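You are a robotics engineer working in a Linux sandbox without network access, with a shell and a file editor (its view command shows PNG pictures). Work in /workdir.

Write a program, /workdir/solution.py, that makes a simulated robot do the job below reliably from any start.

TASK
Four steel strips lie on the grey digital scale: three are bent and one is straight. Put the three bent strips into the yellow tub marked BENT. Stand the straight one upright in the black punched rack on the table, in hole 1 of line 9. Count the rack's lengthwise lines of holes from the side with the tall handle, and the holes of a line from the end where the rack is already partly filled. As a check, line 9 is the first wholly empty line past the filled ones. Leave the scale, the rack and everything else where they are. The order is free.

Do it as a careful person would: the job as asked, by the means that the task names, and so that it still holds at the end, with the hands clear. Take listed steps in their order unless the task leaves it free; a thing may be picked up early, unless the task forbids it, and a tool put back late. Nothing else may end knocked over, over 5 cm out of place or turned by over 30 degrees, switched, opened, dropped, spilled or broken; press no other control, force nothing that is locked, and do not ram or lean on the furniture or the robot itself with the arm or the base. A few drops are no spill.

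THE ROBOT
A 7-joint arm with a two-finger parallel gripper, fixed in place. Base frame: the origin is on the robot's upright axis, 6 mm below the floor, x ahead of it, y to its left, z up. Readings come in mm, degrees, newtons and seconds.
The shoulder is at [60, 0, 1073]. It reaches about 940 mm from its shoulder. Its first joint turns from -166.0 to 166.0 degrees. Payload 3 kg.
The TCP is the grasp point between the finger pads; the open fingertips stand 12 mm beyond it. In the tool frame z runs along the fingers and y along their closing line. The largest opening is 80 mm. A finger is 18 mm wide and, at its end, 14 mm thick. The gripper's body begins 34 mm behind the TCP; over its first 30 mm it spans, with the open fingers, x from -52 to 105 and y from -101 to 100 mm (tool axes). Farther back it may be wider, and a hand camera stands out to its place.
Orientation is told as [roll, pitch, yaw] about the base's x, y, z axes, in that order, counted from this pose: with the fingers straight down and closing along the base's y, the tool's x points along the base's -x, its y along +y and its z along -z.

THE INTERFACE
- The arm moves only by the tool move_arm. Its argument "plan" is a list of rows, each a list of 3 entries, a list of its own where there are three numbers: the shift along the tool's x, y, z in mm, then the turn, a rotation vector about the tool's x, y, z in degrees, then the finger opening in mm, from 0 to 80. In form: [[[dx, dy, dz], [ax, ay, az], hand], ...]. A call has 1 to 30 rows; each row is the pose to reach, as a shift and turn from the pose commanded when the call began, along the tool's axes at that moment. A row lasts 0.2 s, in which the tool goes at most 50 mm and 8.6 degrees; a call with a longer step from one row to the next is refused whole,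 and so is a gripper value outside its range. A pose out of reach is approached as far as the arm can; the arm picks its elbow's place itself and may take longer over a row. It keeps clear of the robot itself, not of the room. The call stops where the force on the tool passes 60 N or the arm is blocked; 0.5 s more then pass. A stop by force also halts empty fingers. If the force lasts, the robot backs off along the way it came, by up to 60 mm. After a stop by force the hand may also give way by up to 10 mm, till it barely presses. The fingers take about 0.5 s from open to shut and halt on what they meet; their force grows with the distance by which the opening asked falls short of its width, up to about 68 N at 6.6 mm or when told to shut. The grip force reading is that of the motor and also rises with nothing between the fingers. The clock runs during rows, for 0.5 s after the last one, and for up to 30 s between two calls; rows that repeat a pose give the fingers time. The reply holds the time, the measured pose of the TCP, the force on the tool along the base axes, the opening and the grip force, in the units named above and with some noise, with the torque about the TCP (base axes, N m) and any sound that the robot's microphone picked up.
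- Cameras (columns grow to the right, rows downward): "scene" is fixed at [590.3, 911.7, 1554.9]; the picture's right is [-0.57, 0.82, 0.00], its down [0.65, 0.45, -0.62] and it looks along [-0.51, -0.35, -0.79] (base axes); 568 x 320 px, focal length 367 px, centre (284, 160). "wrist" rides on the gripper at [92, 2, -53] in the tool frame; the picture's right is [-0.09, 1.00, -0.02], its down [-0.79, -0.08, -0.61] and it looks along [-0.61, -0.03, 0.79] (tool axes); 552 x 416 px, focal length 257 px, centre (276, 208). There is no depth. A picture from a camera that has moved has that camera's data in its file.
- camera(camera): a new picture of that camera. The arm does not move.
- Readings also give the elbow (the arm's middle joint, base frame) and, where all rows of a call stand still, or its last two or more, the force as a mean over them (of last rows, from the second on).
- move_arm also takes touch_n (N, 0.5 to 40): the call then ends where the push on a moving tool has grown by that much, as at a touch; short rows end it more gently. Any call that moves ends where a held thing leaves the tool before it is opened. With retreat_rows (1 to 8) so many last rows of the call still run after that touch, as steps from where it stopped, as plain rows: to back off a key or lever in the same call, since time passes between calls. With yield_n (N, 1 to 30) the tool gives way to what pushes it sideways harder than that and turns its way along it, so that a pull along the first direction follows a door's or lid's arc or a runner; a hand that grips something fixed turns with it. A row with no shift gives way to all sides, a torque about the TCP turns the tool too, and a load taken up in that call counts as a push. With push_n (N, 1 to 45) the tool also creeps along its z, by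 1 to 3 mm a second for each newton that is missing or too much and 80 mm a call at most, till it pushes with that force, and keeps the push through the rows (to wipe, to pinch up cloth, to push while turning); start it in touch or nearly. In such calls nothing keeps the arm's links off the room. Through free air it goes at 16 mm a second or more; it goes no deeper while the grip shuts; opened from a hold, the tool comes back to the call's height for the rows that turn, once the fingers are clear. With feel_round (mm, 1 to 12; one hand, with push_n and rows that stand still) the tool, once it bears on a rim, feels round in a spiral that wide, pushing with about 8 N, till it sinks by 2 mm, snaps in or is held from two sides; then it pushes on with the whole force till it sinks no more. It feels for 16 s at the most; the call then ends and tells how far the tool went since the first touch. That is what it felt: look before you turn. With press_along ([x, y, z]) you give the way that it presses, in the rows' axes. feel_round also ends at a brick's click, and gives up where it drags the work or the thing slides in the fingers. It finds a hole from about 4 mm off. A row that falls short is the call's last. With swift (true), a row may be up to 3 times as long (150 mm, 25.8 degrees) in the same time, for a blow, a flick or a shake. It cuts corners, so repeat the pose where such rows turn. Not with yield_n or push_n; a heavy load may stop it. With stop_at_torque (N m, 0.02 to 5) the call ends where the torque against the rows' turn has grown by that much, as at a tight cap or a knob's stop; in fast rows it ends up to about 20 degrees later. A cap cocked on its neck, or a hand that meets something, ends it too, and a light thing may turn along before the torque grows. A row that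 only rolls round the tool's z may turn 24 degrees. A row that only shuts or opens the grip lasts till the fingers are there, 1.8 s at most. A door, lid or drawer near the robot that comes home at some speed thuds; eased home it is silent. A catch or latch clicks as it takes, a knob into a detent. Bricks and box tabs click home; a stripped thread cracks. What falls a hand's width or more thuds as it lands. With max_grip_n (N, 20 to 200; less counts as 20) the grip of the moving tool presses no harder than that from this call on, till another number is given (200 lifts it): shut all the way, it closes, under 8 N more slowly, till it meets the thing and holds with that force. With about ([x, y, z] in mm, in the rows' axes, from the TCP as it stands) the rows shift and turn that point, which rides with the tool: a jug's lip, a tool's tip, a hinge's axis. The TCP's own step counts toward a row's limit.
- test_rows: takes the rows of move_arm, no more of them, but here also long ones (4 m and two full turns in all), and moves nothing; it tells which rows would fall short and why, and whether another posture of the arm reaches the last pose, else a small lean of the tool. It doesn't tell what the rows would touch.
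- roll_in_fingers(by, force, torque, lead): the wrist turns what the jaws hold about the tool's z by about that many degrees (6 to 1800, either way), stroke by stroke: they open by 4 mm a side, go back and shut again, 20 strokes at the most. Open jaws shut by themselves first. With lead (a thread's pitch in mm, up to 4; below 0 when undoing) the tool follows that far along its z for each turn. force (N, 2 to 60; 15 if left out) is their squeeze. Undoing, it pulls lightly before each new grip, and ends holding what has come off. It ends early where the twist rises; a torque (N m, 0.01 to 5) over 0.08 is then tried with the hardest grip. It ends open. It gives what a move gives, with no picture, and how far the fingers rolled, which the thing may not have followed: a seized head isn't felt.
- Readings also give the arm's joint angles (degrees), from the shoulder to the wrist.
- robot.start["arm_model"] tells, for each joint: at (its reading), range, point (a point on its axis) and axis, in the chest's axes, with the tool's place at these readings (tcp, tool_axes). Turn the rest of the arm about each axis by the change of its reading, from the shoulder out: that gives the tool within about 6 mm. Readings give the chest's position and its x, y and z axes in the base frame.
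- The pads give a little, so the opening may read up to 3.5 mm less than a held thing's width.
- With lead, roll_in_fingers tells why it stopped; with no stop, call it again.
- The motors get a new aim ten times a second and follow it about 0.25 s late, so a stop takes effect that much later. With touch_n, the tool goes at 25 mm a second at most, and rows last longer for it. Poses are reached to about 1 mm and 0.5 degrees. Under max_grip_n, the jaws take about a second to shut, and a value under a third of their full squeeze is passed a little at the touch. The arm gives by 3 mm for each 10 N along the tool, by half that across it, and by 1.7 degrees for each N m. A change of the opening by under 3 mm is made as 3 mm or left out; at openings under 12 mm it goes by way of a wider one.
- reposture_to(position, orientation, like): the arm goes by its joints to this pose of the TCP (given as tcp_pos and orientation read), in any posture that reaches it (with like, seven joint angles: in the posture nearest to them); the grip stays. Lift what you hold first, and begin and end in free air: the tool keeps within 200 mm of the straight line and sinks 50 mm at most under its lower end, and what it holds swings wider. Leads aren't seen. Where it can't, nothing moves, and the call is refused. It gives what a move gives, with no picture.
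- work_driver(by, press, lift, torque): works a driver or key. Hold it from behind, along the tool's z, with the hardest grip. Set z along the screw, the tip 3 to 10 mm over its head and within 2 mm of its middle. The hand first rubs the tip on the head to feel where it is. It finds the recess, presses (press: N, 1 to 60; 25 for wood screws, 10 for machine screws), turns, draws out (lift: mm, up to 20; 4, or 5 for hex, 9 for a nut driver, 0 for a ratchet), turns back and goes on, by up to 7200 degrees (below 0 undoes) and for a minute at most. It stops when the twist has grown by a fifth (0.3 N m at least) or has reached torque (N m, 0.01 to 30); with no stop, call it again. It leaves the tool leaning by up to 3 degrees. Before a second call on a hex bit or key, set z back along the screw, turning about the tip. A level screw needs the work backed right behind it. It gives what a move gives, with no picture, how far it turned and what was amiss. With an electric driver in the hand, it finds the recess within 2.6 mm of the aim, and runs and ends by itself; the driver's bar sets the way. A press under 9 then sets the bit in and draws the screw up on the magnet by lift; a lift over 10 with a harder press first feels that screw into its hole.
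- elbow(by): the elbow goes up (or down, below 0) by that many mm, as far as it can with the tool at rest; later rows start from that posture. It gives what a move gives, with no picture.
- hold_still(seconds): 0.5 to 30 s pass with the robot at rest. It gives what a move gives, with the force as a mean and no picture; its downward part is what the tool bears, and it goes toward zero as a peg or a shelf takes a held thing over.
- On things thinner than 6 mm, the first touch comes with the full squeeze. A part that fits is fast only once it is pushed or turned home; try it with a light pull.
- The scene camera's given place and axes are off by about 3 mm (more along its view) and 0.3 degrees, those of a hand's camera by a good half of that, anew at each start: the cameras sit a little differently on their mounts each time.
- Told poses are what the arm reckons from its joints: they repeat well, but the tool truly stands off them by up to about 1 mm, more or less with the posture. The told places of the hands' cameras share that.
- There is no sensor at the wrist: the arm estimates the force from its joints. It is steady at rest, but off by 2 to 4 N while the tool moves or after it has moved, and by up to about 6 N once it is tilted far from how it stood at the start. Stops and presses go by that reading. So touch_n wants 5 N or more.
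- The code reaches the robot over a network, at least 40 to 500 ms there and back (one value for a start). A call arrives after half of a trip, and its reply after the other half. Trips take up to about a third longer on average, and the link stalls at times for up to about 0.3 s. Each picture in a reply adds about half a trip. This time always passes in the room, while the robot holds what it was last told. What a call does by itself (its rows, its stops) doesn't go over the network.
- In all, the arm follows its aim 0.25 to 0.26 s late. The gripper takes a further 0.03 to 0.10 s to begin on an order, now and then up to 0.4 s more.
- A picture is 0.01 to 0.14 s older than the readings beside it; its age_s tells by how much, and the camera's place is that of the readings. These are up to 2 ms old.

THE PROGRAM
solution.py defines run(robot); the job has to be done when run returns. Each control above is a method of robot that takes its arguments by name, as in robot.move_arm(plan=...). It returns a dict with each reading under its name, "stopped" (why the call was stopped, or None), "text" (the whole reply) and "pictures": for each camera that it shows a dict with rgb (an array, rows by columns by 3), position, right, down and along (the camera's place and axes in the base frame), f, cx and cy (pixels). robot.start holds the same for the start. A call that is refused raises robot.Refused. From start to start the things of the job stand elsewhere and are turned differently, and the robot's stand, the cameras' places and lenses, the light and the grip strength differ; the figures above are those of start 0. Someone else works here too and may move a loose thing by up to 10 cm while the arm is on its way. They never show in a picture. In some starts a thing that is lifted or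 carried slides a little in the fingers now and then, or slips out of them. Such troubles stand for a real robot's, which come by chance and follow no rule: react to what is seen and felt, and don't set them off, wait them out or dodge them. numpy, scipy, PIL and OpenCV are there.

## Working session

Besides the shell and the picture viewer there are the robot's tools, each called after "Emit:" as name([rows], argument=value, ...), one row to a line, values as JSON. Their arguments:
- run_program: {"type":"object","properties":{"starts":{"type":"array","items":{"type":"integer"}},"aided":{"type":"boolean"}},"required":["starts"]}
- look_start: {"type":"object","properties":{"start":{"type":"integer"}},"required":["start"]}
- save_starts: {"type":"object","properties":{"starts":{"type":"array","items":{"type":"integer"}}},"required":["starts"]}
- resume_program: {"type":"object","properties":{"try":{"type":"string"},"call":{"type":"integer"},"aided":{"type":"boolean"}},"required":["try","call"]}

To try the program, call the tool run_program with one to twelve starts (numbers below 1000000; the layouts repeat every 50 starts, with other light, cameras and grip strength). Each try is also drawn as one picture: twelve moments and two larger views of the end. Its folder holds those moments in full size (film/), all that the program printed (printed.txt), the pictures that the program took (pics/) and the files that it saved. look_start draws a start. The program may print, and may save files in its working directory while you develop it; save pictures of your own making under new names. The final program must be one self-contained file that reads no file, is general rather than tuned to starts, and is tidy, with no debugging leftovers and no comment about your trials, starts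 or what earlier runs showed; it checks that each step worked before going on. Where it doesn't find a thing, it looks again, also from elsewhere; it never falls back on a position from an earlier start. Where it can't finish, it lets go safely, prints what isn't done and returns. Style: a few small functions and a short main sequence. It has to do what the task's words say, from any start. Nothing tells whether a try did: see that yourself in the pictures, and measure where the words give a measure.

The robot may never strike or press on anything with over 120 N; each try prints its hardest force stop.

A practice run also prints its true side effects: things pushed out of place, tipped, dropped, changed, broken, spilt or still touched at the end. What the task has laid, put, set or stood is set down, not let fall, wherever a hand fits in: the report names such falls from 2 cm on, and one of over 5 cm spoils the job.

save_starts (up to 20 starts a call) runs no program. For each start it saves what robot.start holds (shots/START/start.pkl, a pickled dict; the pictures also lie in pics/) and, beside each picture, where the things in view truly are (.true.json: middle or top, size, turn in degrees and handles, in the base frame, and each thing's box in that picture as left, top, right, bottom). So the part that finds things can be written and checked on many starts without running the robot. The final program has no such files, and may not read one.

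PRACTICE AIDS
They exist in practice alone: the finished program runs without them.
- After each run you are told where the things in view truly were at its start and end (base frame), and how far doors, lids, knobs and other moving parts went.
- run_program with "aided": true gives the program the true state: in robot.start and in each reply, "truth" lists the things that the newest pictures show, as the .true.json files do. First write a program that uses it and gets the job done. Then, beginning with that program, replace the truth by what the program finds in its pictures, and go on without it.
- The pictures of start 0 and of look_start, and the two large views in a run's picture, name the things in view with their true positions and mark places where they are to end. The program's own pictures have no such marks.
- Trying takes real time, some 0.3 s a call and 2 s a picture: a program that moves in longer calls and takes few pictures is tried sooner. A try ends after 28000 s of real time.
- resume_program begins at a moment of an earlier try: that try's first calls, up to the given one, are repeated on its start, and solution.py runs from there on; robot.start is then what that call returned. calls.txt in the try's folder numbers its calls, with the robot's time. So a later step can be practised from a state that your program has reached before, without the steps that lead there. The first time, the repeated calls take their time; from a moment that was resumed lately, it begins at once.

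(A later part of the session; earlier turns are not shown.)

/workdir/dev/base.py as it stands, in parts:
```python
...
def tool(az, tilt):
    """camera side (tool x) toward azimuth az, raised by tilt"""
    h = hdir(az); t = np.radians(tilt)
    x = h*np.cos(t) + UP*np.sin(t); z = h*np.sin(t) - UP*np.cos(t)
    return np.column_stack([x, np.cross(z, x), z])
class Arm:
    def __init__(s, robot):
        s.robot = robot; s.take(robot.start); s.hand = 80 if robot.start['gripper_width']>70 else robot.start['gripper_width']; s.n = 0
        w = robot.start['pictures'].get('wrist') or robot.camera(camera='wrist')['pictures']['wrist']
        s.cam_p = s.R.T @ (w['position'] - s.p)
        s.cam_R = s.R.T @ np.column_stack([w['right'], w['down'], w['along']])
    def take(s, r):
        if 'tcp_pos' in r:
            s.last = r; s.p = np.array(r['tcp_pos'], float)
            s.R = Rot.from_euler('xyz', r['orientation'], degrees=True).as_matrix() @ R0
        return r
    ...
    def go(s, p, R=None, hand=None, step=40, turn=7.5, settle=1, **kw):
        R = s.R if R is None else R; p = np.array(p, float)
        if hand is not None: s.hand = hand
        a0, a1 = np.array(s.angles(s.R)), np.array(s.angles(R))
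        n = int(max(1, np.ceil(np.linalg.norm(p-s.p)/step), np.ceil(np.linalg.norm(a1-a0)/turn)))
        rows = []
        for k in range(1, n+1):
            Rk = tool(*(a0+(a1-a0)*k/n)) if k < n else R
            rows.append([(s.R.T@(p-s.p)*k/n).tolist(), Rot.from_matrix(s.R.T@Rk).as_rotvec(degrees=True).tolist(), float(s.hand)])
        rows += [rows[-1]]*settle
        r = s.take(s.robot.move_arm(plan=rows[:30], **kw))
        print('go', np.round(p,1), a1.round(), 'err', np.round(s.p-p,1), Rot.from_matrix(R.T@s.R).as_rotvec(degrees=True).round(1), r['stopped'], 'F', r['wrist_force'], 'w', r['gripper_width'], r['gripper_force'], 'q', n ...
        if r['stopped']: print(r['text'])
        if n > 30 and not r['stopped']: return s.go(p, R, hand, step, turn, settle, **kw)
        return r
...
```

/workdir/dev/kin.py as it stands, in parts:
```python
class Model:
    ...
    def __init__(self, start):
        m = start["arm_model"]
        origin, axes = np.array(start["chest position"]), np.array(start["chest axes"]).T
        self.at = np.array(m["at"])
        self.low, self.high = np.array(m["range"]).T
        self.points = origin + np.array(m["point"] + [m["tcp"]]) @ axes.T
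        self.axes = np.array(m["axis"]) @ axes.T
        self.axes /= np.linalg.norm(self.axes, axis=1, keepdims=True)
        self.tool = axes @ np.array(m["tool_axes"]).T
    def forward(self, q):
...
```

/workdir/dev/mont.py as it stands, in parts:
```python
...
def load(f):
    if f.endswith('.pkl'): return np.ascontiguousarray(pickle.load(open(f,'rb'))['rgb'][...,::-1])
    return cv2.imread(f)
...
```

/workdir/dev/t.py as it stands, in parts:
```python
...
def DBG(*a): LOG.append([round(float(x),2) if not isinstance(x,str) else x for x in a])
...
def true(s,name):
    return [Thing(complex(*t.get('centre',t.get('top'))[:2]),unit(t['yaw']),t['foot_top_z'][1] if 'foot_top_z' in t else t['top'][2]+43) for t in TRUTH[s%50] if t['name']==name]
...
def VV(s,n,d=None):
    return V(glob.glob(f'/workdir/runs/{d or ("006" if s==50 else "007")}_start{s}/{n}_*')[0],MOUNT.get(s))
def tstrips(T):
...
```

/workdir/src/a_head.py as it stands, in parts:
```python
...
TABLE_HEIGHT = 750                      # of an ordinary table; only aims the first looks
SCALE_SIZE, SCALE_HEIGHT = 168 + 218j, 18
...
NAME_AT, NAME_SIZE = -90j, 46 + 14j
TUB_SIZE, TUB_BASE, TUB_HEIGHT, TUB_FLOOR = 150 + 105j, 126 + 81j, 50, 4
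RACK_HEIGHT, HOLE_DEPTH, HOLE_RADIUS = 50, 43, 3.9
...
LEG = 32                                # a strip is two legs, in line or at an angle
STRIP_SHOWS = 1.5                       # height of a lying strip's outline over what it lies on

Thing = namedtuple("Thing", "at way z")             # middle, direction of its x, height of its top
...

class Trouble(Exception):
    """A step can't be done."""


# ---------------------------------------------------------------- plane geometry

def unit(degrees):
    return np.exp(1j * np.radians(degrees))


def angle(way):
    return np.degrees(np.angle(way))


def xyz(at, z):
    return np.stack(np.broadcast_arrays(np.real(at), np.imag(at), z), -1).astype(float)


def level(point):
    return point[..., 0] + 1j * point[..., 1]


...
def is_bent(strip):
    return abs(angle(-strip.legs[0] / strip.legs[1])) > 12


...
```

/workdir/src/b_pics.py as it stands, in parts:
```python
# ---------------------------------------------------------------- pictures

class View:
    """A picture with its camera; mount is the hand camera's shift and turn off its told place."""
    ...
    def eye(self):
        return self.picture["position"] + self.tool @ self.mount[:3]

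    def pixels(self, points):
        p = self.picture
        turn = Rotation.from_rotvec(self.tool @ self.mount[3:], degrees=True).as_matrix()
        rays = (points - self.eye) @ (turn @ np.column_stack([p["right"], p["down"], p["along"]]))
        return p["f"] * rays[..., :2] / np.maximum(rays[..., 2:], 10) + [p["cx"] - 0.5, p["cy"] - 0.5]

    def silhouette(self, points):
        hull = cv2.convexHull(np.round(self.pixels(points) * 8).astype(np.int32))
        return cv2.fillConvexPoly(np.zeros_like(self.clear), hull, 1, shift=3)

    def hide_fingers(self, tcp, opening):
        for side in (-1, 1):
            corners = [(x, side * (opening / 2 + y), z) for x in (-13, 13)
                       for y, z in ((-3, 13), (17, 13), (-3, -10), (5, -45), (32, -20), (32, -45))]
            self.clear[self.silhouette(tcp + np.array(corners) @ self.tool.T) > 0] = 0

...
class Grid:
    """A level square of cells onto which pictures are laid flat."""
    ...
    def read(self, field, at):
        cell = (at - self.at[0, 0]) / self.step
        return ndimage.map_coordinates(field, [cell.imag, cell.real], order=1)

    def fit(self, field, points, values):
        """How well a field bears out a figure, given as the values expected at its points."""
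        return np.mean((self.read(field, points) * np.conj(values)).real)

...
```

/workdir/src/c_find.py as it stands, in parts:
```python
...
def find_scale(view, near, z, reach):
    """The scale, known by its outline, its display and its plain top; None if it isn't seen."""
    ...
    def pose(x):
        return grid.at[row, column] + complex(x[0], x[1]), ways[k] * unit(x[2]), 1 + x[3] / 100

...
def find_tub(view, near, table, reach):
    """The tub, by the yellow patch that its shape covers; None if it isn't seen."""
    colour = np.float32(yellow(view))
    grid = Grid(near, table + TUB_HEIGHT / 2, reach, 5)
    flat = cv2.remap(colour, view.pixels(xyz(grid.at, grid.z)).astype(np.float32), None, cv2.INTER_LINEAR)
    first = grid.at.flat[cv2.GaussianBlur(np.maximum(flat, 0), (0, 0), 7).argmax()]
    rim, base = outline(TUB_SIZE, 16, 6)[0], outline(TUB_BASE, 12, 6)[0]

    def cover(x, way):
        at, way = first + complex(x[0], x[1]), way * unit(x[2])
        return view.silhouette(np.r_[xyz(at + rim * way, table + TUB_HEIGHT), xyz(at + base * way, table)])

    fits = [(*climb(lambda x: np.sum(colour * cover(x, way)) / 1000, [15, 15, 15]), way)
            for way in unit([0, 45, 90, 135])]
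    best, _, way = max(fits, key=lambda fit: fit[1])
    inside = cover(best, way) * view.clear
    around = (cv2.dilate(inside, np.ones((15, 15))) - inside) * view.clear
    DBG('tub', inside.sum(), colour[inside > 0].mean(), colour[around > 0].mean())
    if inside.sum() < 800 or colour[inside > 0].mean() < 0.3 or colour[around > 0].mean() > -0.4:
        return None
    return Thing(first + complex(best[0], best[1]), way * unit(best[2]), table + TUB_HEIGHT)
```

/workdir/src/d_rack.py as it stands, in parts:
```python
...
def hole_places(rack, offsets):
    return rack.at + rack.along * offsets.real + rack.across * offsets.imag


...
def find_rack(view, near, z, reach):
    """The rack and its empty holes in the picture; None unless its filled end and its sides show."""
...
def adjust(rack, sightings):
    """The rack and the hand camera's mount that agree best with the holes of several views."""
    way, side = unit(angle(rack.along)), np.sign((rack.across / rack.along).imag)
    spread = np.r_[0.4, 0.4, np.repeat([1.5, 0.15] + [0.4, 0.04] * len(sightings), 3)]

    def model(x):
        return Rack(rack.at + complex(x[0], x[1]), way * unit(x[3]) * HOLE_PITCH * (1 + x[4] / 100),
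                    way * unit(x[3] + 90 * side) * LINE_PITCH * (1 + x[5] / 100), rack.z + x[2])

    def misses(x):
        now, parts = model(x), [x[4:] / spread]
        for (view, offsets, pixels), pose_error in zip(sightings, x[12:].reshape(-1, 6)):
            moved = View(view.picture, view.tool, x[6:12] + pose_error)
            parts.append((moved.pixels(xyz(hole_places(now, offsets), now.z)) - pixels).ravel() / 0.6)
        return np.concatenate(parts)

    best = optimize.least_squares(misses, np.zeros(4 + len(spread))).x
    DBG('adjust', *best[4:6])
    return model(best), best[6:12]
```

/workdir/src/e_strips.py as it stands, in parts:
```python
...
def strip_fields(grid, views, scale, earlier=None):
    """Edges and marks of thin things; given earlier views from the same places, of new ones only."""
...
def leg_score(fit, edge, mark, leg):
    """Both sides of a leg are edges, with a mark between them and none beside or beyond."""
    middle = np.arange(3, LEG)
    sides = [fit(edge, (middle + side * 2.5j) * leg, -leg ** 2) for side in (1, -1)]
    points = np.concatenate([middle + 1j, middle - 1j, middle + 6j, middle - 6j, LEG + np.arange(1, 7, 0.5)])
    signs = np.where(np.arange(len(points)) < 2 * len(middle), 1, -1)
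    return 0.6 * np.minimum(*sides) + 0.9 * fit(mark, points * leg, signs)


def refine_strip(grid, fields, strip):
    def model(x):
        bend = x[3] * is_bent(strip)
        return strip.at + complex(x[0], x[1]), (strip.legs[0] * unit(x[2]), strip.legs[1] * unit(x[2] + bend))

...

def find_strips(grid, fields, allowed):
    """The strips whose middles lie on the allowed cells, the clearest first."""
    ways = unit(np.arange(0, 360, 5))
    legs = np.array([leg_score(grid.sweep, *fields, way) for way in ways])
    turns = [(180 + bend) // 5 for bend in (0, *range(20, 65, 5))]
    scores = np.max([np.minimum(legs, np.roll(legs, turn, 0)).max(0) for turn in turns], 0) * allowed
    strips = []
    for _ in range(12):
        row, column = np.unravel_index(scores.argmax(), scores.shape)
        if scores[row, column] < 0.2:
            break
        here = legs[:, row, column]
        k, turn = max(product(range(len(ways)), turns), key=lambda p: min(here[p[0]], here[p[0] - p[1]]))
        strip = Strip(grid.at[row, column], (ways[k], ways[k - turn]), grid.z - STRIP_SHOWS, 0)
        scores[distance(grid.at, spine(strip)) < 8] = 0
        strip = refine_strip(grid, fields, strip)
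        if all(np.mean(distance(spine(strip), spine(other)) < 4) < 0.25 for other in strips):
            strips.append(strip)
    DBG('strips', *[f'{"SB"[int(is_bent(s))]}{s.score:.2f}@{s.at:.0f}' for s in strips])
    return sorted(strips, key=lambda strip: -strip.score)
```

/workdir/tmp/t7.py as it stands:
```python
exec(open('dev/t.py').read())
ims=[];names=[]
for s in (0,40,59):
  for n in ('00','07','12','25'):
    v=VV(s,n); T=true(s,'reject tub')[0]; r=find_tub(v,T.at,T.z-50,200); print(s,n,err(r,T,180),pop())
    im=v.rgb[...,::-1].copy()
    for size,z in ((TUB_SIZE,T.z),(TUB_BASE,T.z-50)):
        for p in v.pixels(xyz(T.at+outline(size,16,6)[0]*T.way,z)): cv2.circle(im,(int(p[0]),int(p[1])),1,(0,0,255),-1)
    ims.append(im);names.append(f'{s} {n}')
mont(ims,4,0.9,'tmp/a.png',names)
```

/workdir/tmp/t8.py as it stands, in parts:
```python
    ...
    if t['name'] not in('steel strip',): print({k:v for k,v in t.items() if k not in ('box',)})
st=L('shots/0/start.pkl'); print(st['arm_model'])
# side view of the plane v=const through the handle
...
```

View /workdir/tmp/a.png

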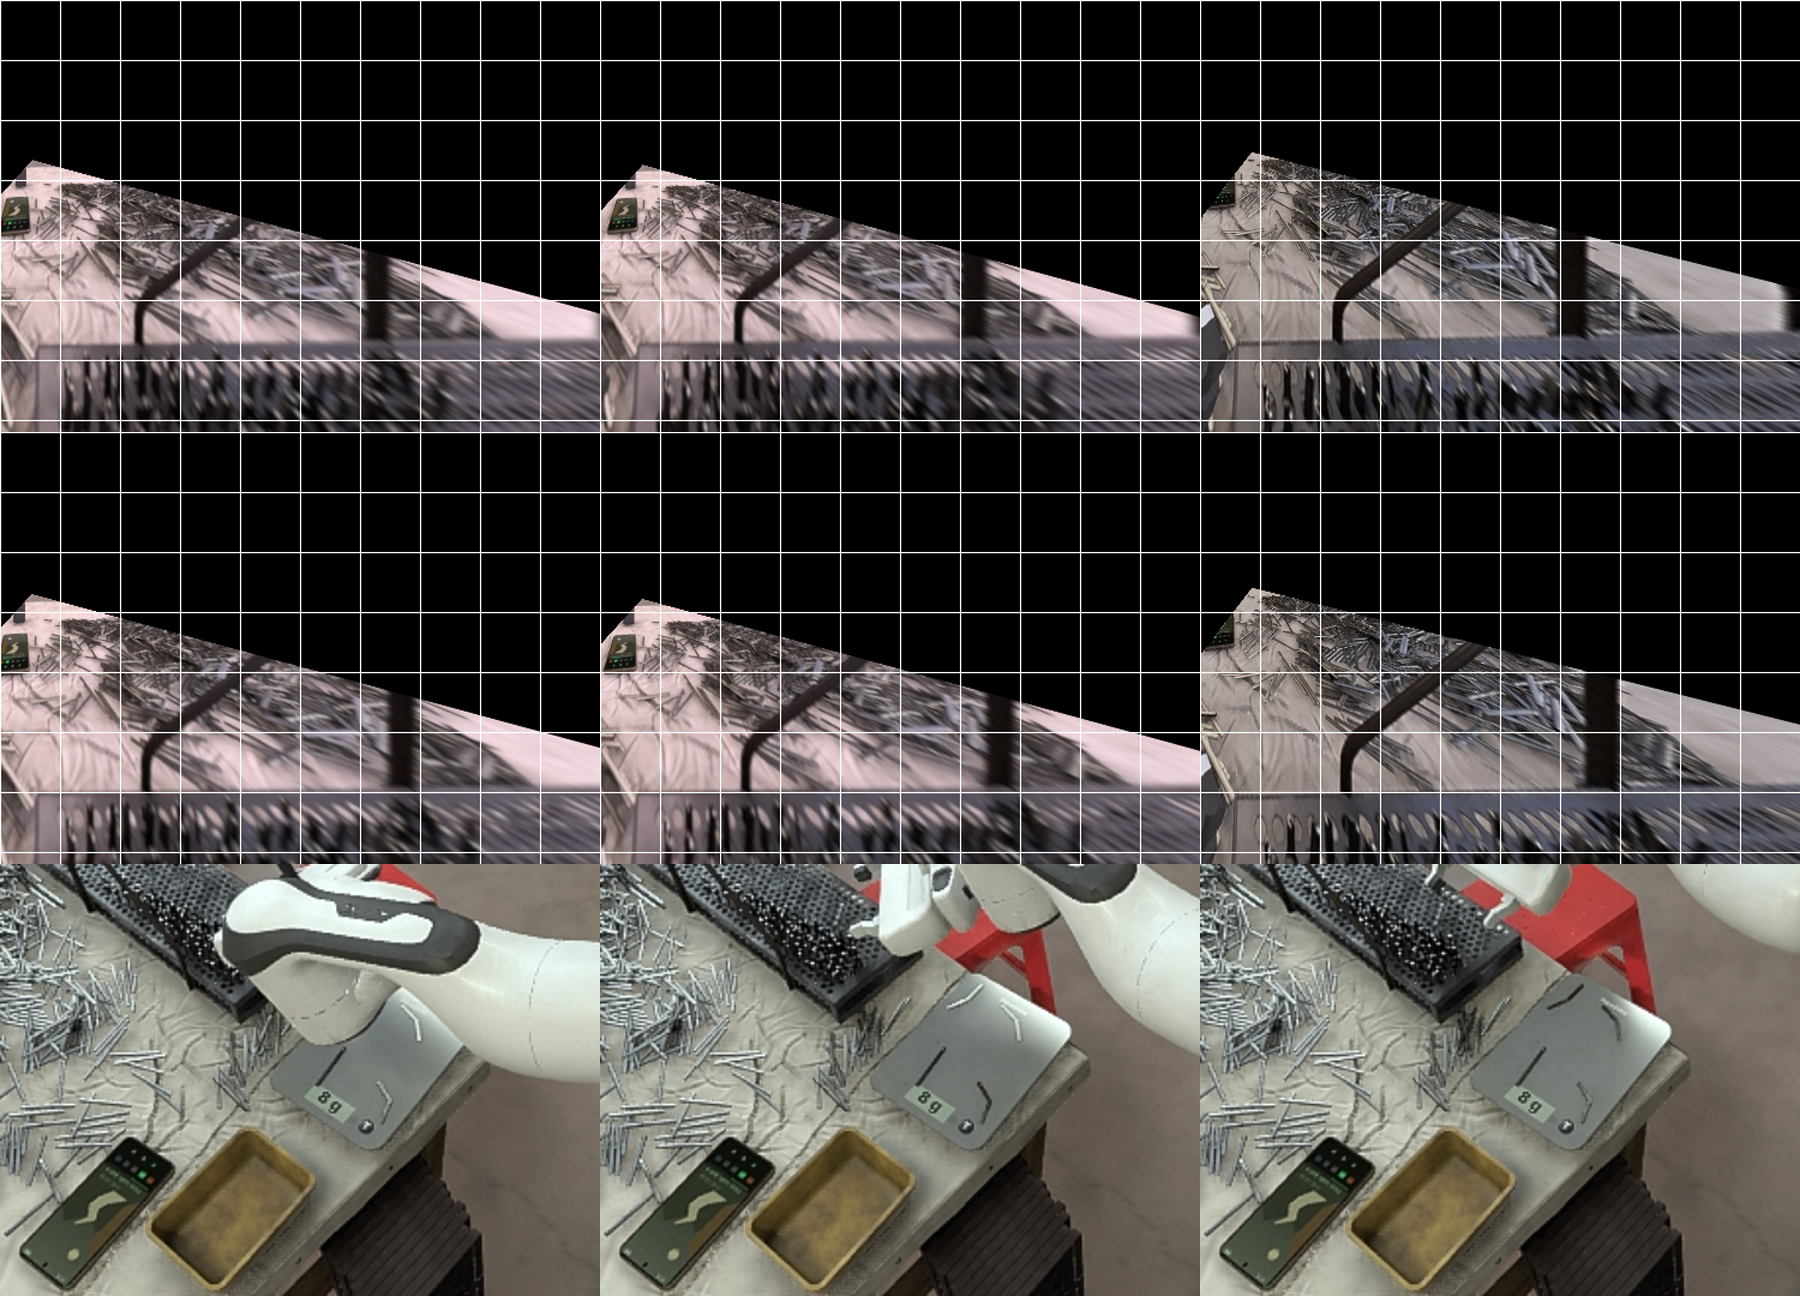

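```bash
cd /workdir && cat > dev/sub.py <<'EOF'
def sub(f,a,b):
    f='/workdir/src/'+f; s=open(f).read(); assert s.count(a)>=1,(f,a); open(f,'w').write(s.replace(a,b))
def between(f,a,b,new):
    f='/workdir/src/'+f; s=open(f).read(); i=s.index(a); j=s.index(b,i) if b else len(s); open(f,'w').write(s[:i]+new+s[j:])
EOF
python3 - <<'EOF'
exec(open('/workdir/dev/sub.py').read())
sub('a_head.py','150 + 105j, 126 + 81j, 50, 4','155 + 110j, 136 + 92j, 50, 4')
between('c_find.py','    inside = cover(best, way)',None,'''    tub = Thing(first + complex(best[0], best[1]), way * unit(best[2]), table + TUB_HEIGHT)
    inside = cover(best, way) * view.clear
    around = (cv2.dilate(inside, np.ones((25, 25))) - cv2.dilate(inside, np.ones((7, 7)))) * view.clear
    shown = view.shows(xyz(tub.at + rim * tub.way, tub.z)).mean()
    DBG('tub', shown, np.sum(colour * inside) / (inside.sum() + 1), np.sum(colour * around) / (around.sum() + 1))
    return tub if shown > 0.55 and colour[inside > 0].mean() > 0.4 and colour[around > 0].mean() < -0.2 else None


''')
sub('b_pics.py','''    def silhouette(self''','''    def shows(self, points):
        return ndimage.map_coordinates(self.clear, self.pixels(points).T[::-1], order=0) > 0

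    def silhouette(self''')
sub('d_rack.py','''    DBG('adjust', *best[4:6])
    return model(best), best[6:12]''','''    DBG('adjust', *best[4:12], *best[-6:-3])
    best[:3] -= sightings[-1][0].tool @ best[-6:-3]
    return model(best), best[6:12]''')
sub('d_rack.py','''    """The rack and the hand camera's mount that agree best with the holes of several views."""''','''    """The rack and the hand camera's mount that agree best with the holes of several views.

    Each posture of the arm has a small error of its own; the rack is given for the last one.
    """''')
sub('e_strips.py','''def find_strips(''','''def centre_lengthwise(grid, mark, strip):
    """Slide a straight strip along itself till the mark stops at its two ends."""
    ends = np.outer(strip.legs, (LEG + 1 + np.linspace(-4.5, 4.5, 10)[:, None] + [-1.5j, 0, 1.5j])).ravel()
    signs = np.where(abs(ends) < LEG + 1, 1, -1)
    places = strip.at + strip.legs[0] * np.arange(-10, 10, 0.25)
    return strip._replace(at=max(places, key=lambda at: grid.fit(mark, at + ends, signs) - abs(at - strip.at) / 300))


def find_strips(''')
sub('e_strips.py','''            strips.append(strip)''','''            strips.append(strip if is_bent(strip) else centre_lengthwise(grid, fields[1], strip))''')
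EOF
python3 tmp/t7.py
cat > tmp/t9.py <<'EOF'
exec(open('dev/t.py').read())
CASES=[]
for s,nss in ((50,'00 01 02'),(0,'05 06,05 06 07,26'),(40,'05 06,05 06 07,26'),(59,'05 06,05 06 07,26')):
    sc=true(s,'digital scale')[0]
    sc=find_scale(VV(s,'06' if s!=50 else '00'),sc.at,sc.z,200)._replace(z=sc.z)
    for ns in nss.split(','):
        vs=[VV(s,n) for n in ns.split()]; T=tstrips(vs[0].picture['truth'])
        g=Grid(sc.at,sc.z+1.5,160,1); F=strip_fields(g,vs,sc)
        CASES+=[(g,F,t) for t in T if abs(t.z-sc.z)<2]
rng=np.random.default_rng(0)
for so,io,bo in ((2.5,1,6),(3,1,6),(3,2,6),(3.3,2,6),(3,2,5),(3.5,2,5.5)):
    def leg_score(fit, edge, mark, leg):
        middle = np.arange(3, LEG)
        sides = [fit(edge, (middle + side * so*1j) * leg, -leg ** 2) for side in (1, -1)]
        points = np.concatenate([middle + io*1j, middle - io*1j, middle + bo*1j, middle - bo*1j, LEG + np.arange(1, 7, 0.5)])
        signs = np.where(np.arange(len(points)) < 2 * len(middle), 1, -1)
        return 0.6 * np.minimum(*sides) + 0.9 * fit(mark, points * leg, signs)
    E=[]
    for g,F,t in CASES:
        r=max((refine_strip(g,F,t._replace(at=t.at+d*t.legs[0])) for d in (-2.5j,0,2.5j)),key=lambda r:r.score)
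        if not is_bent(r): r=centre_lengthwise(g,F[1],r._replace(at=r.at+r.legs[0]*rng.uniform(-7,7)))
        w=t.legs[0]-t.legs[1]; d=(r.at-t.at)/w*abs(w); E.append((d.real,d.imag,r.score,is_bent(t),angle(r.legs[0]/t.legs[0])))
    E=np.array(E); b=E[:,3]>0
    print(so,io,bo,'lat',abs(E[:,1]).mean().round(2),abs(E[:,1]).max().round(2),'alongB',abs(E[b,0]).max().round(1),'alongS',E[~b,0].round(1),'score',E[:,2].mean().round(2),E[:,2].min().round(2),'ang',abs(E[:,4]).mean().round(1))
EOF
python3 tmp/t9.py
```

```text
0 00 (np.complex128(-3.3+0.2j), 1.6, 0.0) [['tub', 0.98, 0.91, -0.93]]
0 07 (np.complex128(-3.6+0.8j), 1.0, 0.0) [['tub', 1.0, 0.93, -0.95]]
0 12 (np.complex128(-0.5-0.8j), -0.2, 0.0) [['tub', 0.65, 0.89, -0.83]]
0 25 (np.complex128(-0.2-2.4j), 0.7, 0.0) [['tub', 0.76, 0.88, -0.71]]
40 00 (np.complex128(-2.6+0.9j), 1.2, 0.0) [['tub', 0.92, 0.87, -0.86]]
40 07 (np.complex128(-3.8+1.7j), 1.0, 0.0) [['tub', 1.0, 0.82, -0.83]]
40 12 (np.complex128(-1.9-0.6j), 0.6, 0.0) [['tub', 0.64, 0.94, -0.93]]
40 25 (np.complex128(-1.9-0.8j), 0.4, 0.0) [['tub', 0.65, 0.94, -0.94]]
59 00 (np.complex128(-1.6+1j), -1.0, 0.0) [['tub', 0.73, 0.87, -0.89]]
59 07 None [['tub', 0.52, 0.8, -0.98]]
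59 12 (np.complex128(-1.6+0.2j), 0.9, 0.0) [['tub', 0.7, 0.97, -0.97]]
59 25 (np.complex128(-8.3+21j), -24.9, 0.0) [['tub', 0.85, 0.98, -0.96]]
2.5 1 6 lat 1.41 2.76 alongB 2.7 alongS [-0.4 -0.8 -0.7 -0.4  0.4  0.5  0.7 -0.6 -0.6  0.3] score 0.65 0.42 ang 1.3
3 1 6 lat 1.25 3.31 alongB 2.5 alongS [-0.5 -0.6 -0.   0.1  0.3  0.4  0.8 -0.8 -0.6  0.2] score 0.6 0.39 ang 1.6
3 2 6 lat 0.83 2.37 alongB 1.9 alongS [-0.5 -1.2 -0.8  0.1  0.3  0.2  0.7 -0.8 -0.4  0.5] score 0.58 0.37 ang 1.0
3.3 2 6 lat 0.88 2.2 alongB 2.0 alongS [-0.3 -0.9 -0.8  0.1  0.4  0.4  0.7 -0.6 -0.3  0.4] score 0.57 0.32 ang 1.2
3 2 5 lat 0.88 2.24 alongB 2.0 alongS [-0.4 -1.1 -0.6  0.2  0.3  0.3  0.7 -0.7 -0.6  0.4] score 0.57 0.37 ang 1.1
3.5 2 5.5 lat 0.92 2.17 alongB 1.7 alongS [-0.4 -0.9 -0.6  0.1  0.4  0.3  0.9 -0.7 -0.5  0.4] score 0.56 0.29 ang 1.2
```

```bash
cd /workdir && python3 - <<'EOF'
exec(open('/workdir/dev/sub.py').read())
sub('e_strips.py','side * 2.5j','side * 2.8j')
sub('e_strips.py','middle + 1j, middle - 1j,','middle + 2j, middle - 2j,')
sub('a_head.py','''

class Trouble(Exception):
    """A step can't be done."""
''','''Grasp = namedtuple("Grasp", "at azimuth tilt opening")      # at: under the fingertips' lowest edge


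class Trouble(Exception):
    """A step didn't work."""
''')
sub('a_head.py','''STRIP_SHOWS = 1.5 ''','''FINGERTIP, FINGER_HALF, FINGER_THICK = 12, 9, 14
END_TILT = -20                          # of the hand as it takes the straight strip by an end
STRIP_SHOWS = 1.5 ''')
EOF
cat > src/f_arm.py <<'EOF'
# ---------------------------------------------------------------- the arm

def tool_axes(azimuth, tilt):
    """Fingers down with the camera's side toward azimuth, then that side raised by tilt."""
    return Rotation.from_euler("ZY", [azimuth, -tilt], degrees=True).as_matrix() * [1, -1, -1]


def nearest_turn(degrees, to):
    return to + (degrees - to + 180) % 360 - 180


class Arm:
    """Straight moves of the tool between poses given as place, azimuth and tilt."""

    def __init__(self, robot):
        start = robot.start
        self.robot, self.mount, self.opening, self.holding = robot, np.zeros(6), 80, False
        self.shoulder = np.add(start["chest position"], start["arm_model"]["point"][1])
        self.azimuth = start["joint angles"][0] + 180 - start["joint angles"][6]
        self.note(start)
        self.aim = self.azimuth, self.tilt

    def note(self, reply):
        self.tcp, self.width = np.array(reply["tcp_pos"], float), reply["gripper_width"]
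        self.tool = Rotation.from_euler("xyz", reply["orientation"], degrees=True).as_matrix() * [-1, 1, -1]
        self.azimuth = nearest_turn(angle(level(self.tool[:, 1])) + 90, self.azimuth)
        self.tilt = angle(complex(-self.tool[2, 2], self.tool[2, 0]))
        if self.holding and self.width < 1.5:
            self.holding = False
            raise Trouble("the strip slipped out of the fingers")
        return reply

    def easy_azimuth(self, at, tilt=0):
        """The azimuth that leaves the wrist in the middle of its range over this place."""
        return angle(at - level(self.shoulder)) + 225 - 4 * max(tilt - 20, 0)

    def twist(self, at, azimuth):
        return abs(nearest_turn(azimuth - self.easy_azimuth(at), 0))

    def reaches(self, tcp, azimuth, tilt):
        """Whether the wrist, 207 mm behind the TCP and 88 mm off the tool's axis, stays in range."""
        x, y, z = (tcp - self.shoulder) @ tool_axes(azimuth, tilt)
        return np.hypot(np.hypot(x, y) - 88, z - 207) < 690 and self.twist(level(tcp), azimuth) < 128

    def run_rows(self, poses, **options):
        plan = [[((pose[:3] - self.tcp) @ self.tool).tolist(),
                 Rotation.from_matrix(self.tool.T @ tool_axes(*pose[3:])).as_rotvec(degrees=True).tolist(),
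                 float(self.opening)] for pose in poses]
        try:  # DBG
            reply = self.robot.move_arm(plan=plan + plan[-1:], **options)
        finally:  # DBG
            DBG_move(self, poses, options, locals().get('reply'))
        return self.note(reply)["stopped"]

    def move(self, tcp, aim=None, step=35, **options):
        """Go to a pose; aim is its azimuth and tilt. True if a touch that was asked for ended the move."""
        azimuth, tilt = self.aim = aim or self.aim
        goal = np.r_[tcp, nearest_turn(azimuth, self.easy_azimuth(level(tcp), tilt)), tilt]
        for _ in range(6):
            way = goal - np.r_[self.tcp, self.azimuth, self.tilt]
            count = int(max(np.linalg.norm(way[:3]) / step, np.linalg.norm(way[3:]) / 7.5)) + 1
            stopped = self.run_rows((goal - np.outer(np.arange(count)[::-1] / count, way))[:22], **options)
            if stopped and "touch_n" in options:
                return True
            if stopped:
                raise Trouble(f"the arm {stopped}")
            if count <= 22 and np.linalg.norm(goal - np.r_[self.tcp, self.azimuth, self.tilt]) < 3:
                return False
        raise Trouble("the arm falls short of a pose")

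    def settle(self, tcp, aim=None):
        """Move, and make up for what the arm stops short or beyond."""
        for _ in range(3):
            self.move(tcp, aim, step=15)
            if abs(level(self.tcp - tcp)) < 0.6:
                break

    def lower(self, tcp, step=1.5):
        return self.move(tcp, step=step, touch_n=5)

    def rise(self, z):
        if z > self.tcp[2] + 3:
            self.move(xyz(level(self.tcp), z), (self.azimuth, self.tilt), step=20)

    def grip(self, opening):
        self.opening, self.holding = opening, False
        self.note(self.robot.move_arm(plan=[[[0, 0, 0], [0, 0, 0], float(opening)]] * 3))
        self.holding = opening == 0 and self.width > 1.5
        DBG('grip', opening, self.width, *self.tcp)

    def picture(self):
        reply = self.note(self.robot.camera(camera="wrist"))
        view = View(reply["pictures"]["wrist"], self.tool, self.mount)
        view.hide_fingers(self.tcp, self.width)
        DBG_snap(self, reply)
        return view

    def station(self, at, z, azimuth, span):
        """A pose in which the camera sees a place from that side and that far, as steeply as can be."""
        start = self.robot.start
        camera, axes = start["pictures"]["wrist"], np.transpose(start["arm_model"]["tool_axes"])
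        sight = np.subtract(camera["along"], 0.15 * np.array(camera["down"]))
        target = (camera["position"] + span * sight - start["tcp_pos"]) @ axes
        easy = self.easy_azimuth(at)
        azimuth = np.clip(nearest_turn(azimuth, easy), easy - 118, easy + 118)
        for tilt in range(16, -30, -4):
            tcp = xyz(at, z) - tool_axes(azimuth, tilt) @ target
            if self.reaches(tcp, azimuth, tilt) and tcp[2] > z + 70:
                return tcp, (azimuth, tilt)
        return None

    def look(self, stations):
        """A picture from each station that is in reach."""
        for station in filter(None, stations):
            self.opening = 0 if self.holding else 80
            self.move(*station)
            yield self.picture()


EOF
cat > src/g_bench.py <<'EOF'
# ---------------------------------------------------------------- what stands where

class Bench:
    """The places of the scale, the tub and the rack, kept up to date by looking."""

    def __init__(self, arm):
        self.arm, self.tried = arm, []
        self.scale = self.search_scale()
        self.survey_rack()
        self.scale = self.scale._replace(z=self.rack.z - RACK_HEIGHT + SCALE_HEIGHT)
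        self.survey_tub()
        self.posts = self.watch_posts()
        self.at_first = list(arm.look(self.posts))

    @property
    def table(self):
        return self.scale.z - SCALE_HEIGHT

    def search_scale(self):
        """Find the scale in the scene picture or by sweeping the hand camera, then from near by."""
        arm, scene = self.arm, View(self.arm.robot.start["pictures"]["scene"])
        along = np.array(scene.picture["along"])
        middle = level(scene.eye + along * (TABLE_HEIGHT - scene.eye[2]) / along[2])
        rough = find_scale(scene, middle, TABLE_HEIGHT + SCALE_HEIGHT, 500)
        places = [(600 * unit(angle(middle) + turn), 380) for turn in (0, -25, 25, -50, 50)]
        for at, span in ([(rough.at, 320)] if rough else []) + places:
            for view in arm.look([arm.station(at, TABLE_HEIGHT, arm.easy_azimuth(at) - 45, span)]):
                scale = find_scale(view, at, TABLE_HEIGHT + SCALE_HEIGHT, span)
                DBG('scale at', scale and (scale.at.real, scale.at.imag, angle(scale.way), scale.z))
                if scale:
                    return scale
        raise Trouble("the scale isn't found")

    def round_scale(self, first, z, span):
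        """Views of the table all round the scale, beginning on one of its sides."""
        for turn, side in ((0, -75), (0, 10), (40, -45), (-40, -45), (90, -45), (-90, -45), (180, -45)):
            at = self.scale.at + self.scale.way * first * unit(turn)
            for view in self.arm.look([self.arm.station(at, z, self.arm.easy_azimuth(at) + side, span)]):
                yield view, at

    def survey_tub(self):
        views = self.round_scale(215j, self.table, 330)
        self.tub = first(find_tub(view, at, self.table, 250) for view, at in views)
        if not self.tub:
            raise Trouble("the tub isn't found")

    def survey_rack(self):
        """Find the rack, and by its holes seen from three sides also how the hand camera sits."""
        arm, z = self.arm, self.table + RACK_HEIGHT
        found = first(find_rack(view, at, z, 200) for view, at in self.round_scale(175 - 20j, z, 235))
        if not found:
            raise Trouble("the rack isn't found")
        rack, self.sightings = found[0], [found[1]]
        at = hole_places(rack, -2j)
        for view in arm.look(arm.station(at, rack.z, angle(rack.along) + side, 180) for side in (140, 215, 290)):
            self.sight_rack(view, rack)
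        self.rack, arm.mount = adjust(rack, self.sightings)
        DBG('rack at', self.rack.at.real, self.rack.at.imag, angle(self.rack.along), self.rack.z)
EOF
echo
```

```text
(no output)
```

```bash
cd /workdir && ls runs/007_start0/pics | head -8; ls runs/007_start0/pics | wc -l; cat runs/007_start0/pics/001_wrist.json | cut -c1-600; df -h /workdir | tail -1; du -sh runs/007_start0; python3 - <<'EOF'
import pickle,cv2,numpy as np
p=pickle.load(open('runs/007_start0/00_over.pkl','rb')); im=cv2.imread('runs/007_start0/pics/001_wrist.png')
print(im is not None and np.abs(im[...,::-1].astype(int)-p['rgb']).max(), {k:type(v) for k,v in p.items()})
s=pickle.load(open('shots/0/start.pkl','rb')); print({k:type(v) for k,v in s.items()}, s['pictures'].keys())
EOF
```

```text
000_scene.json
000_scene.png
000_wrist.json
000_wrist.png
002_wrist.json
002_wrist.png
004_wrist.json
004_wrist.png
96
/dev/vda        252G  1.6G   80G   2% /
49M	runs/007_start0
False {'position': <class 'numpy.ndarray'>, 'right': <class 'numpy.ndarray'>, 'down': <class 'numpy.ndarray'>, 'along': <class 'numpy.ndarray'>, 'f': <class 'float'>, 'cx': <class 'float'>, 'cy': <class 'float'>, 'age_s': <class 'float'>, 'rgb': <class 'numpy.ndarray'>, 'tcp': <class 'numpy.ndarray'>, 'R': <class 'numpy.ndarray'>, 'truth': <class 'list'>, 'width': <class 'float'>}
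{'stopped': <class 'NoneType'>, 'text': <class 'str'>, 'clock': <class 'float'>, 'tcp_pos': <class 'list'>, 'orientation': <class 'list'>, 'wrist_force': <class 'list'>, 'wrist_torque': <class 'list'>, 'gripper_width': <class 'float'>, 'gripper_force': <class 'float'>, 'joint angles': <class 'list'>, 'elbow': <class 'list'>, 'chest position': <class 'list'>, 'chest axes': <class 'list'>, 'pictures': <class 'dict'>, 'arm_model': <class 'dict'>} dict_keys(['scene', 'wrist'])cat: runs/007_start0/pics/001_wrist.json: No such file or directory
[ WARN:0@0.006] global loadsave.cpp:275 findDecoder imread_('runs/007_start0/pics/001_wrist.png'): can't open/read file: check file path/integrity
```

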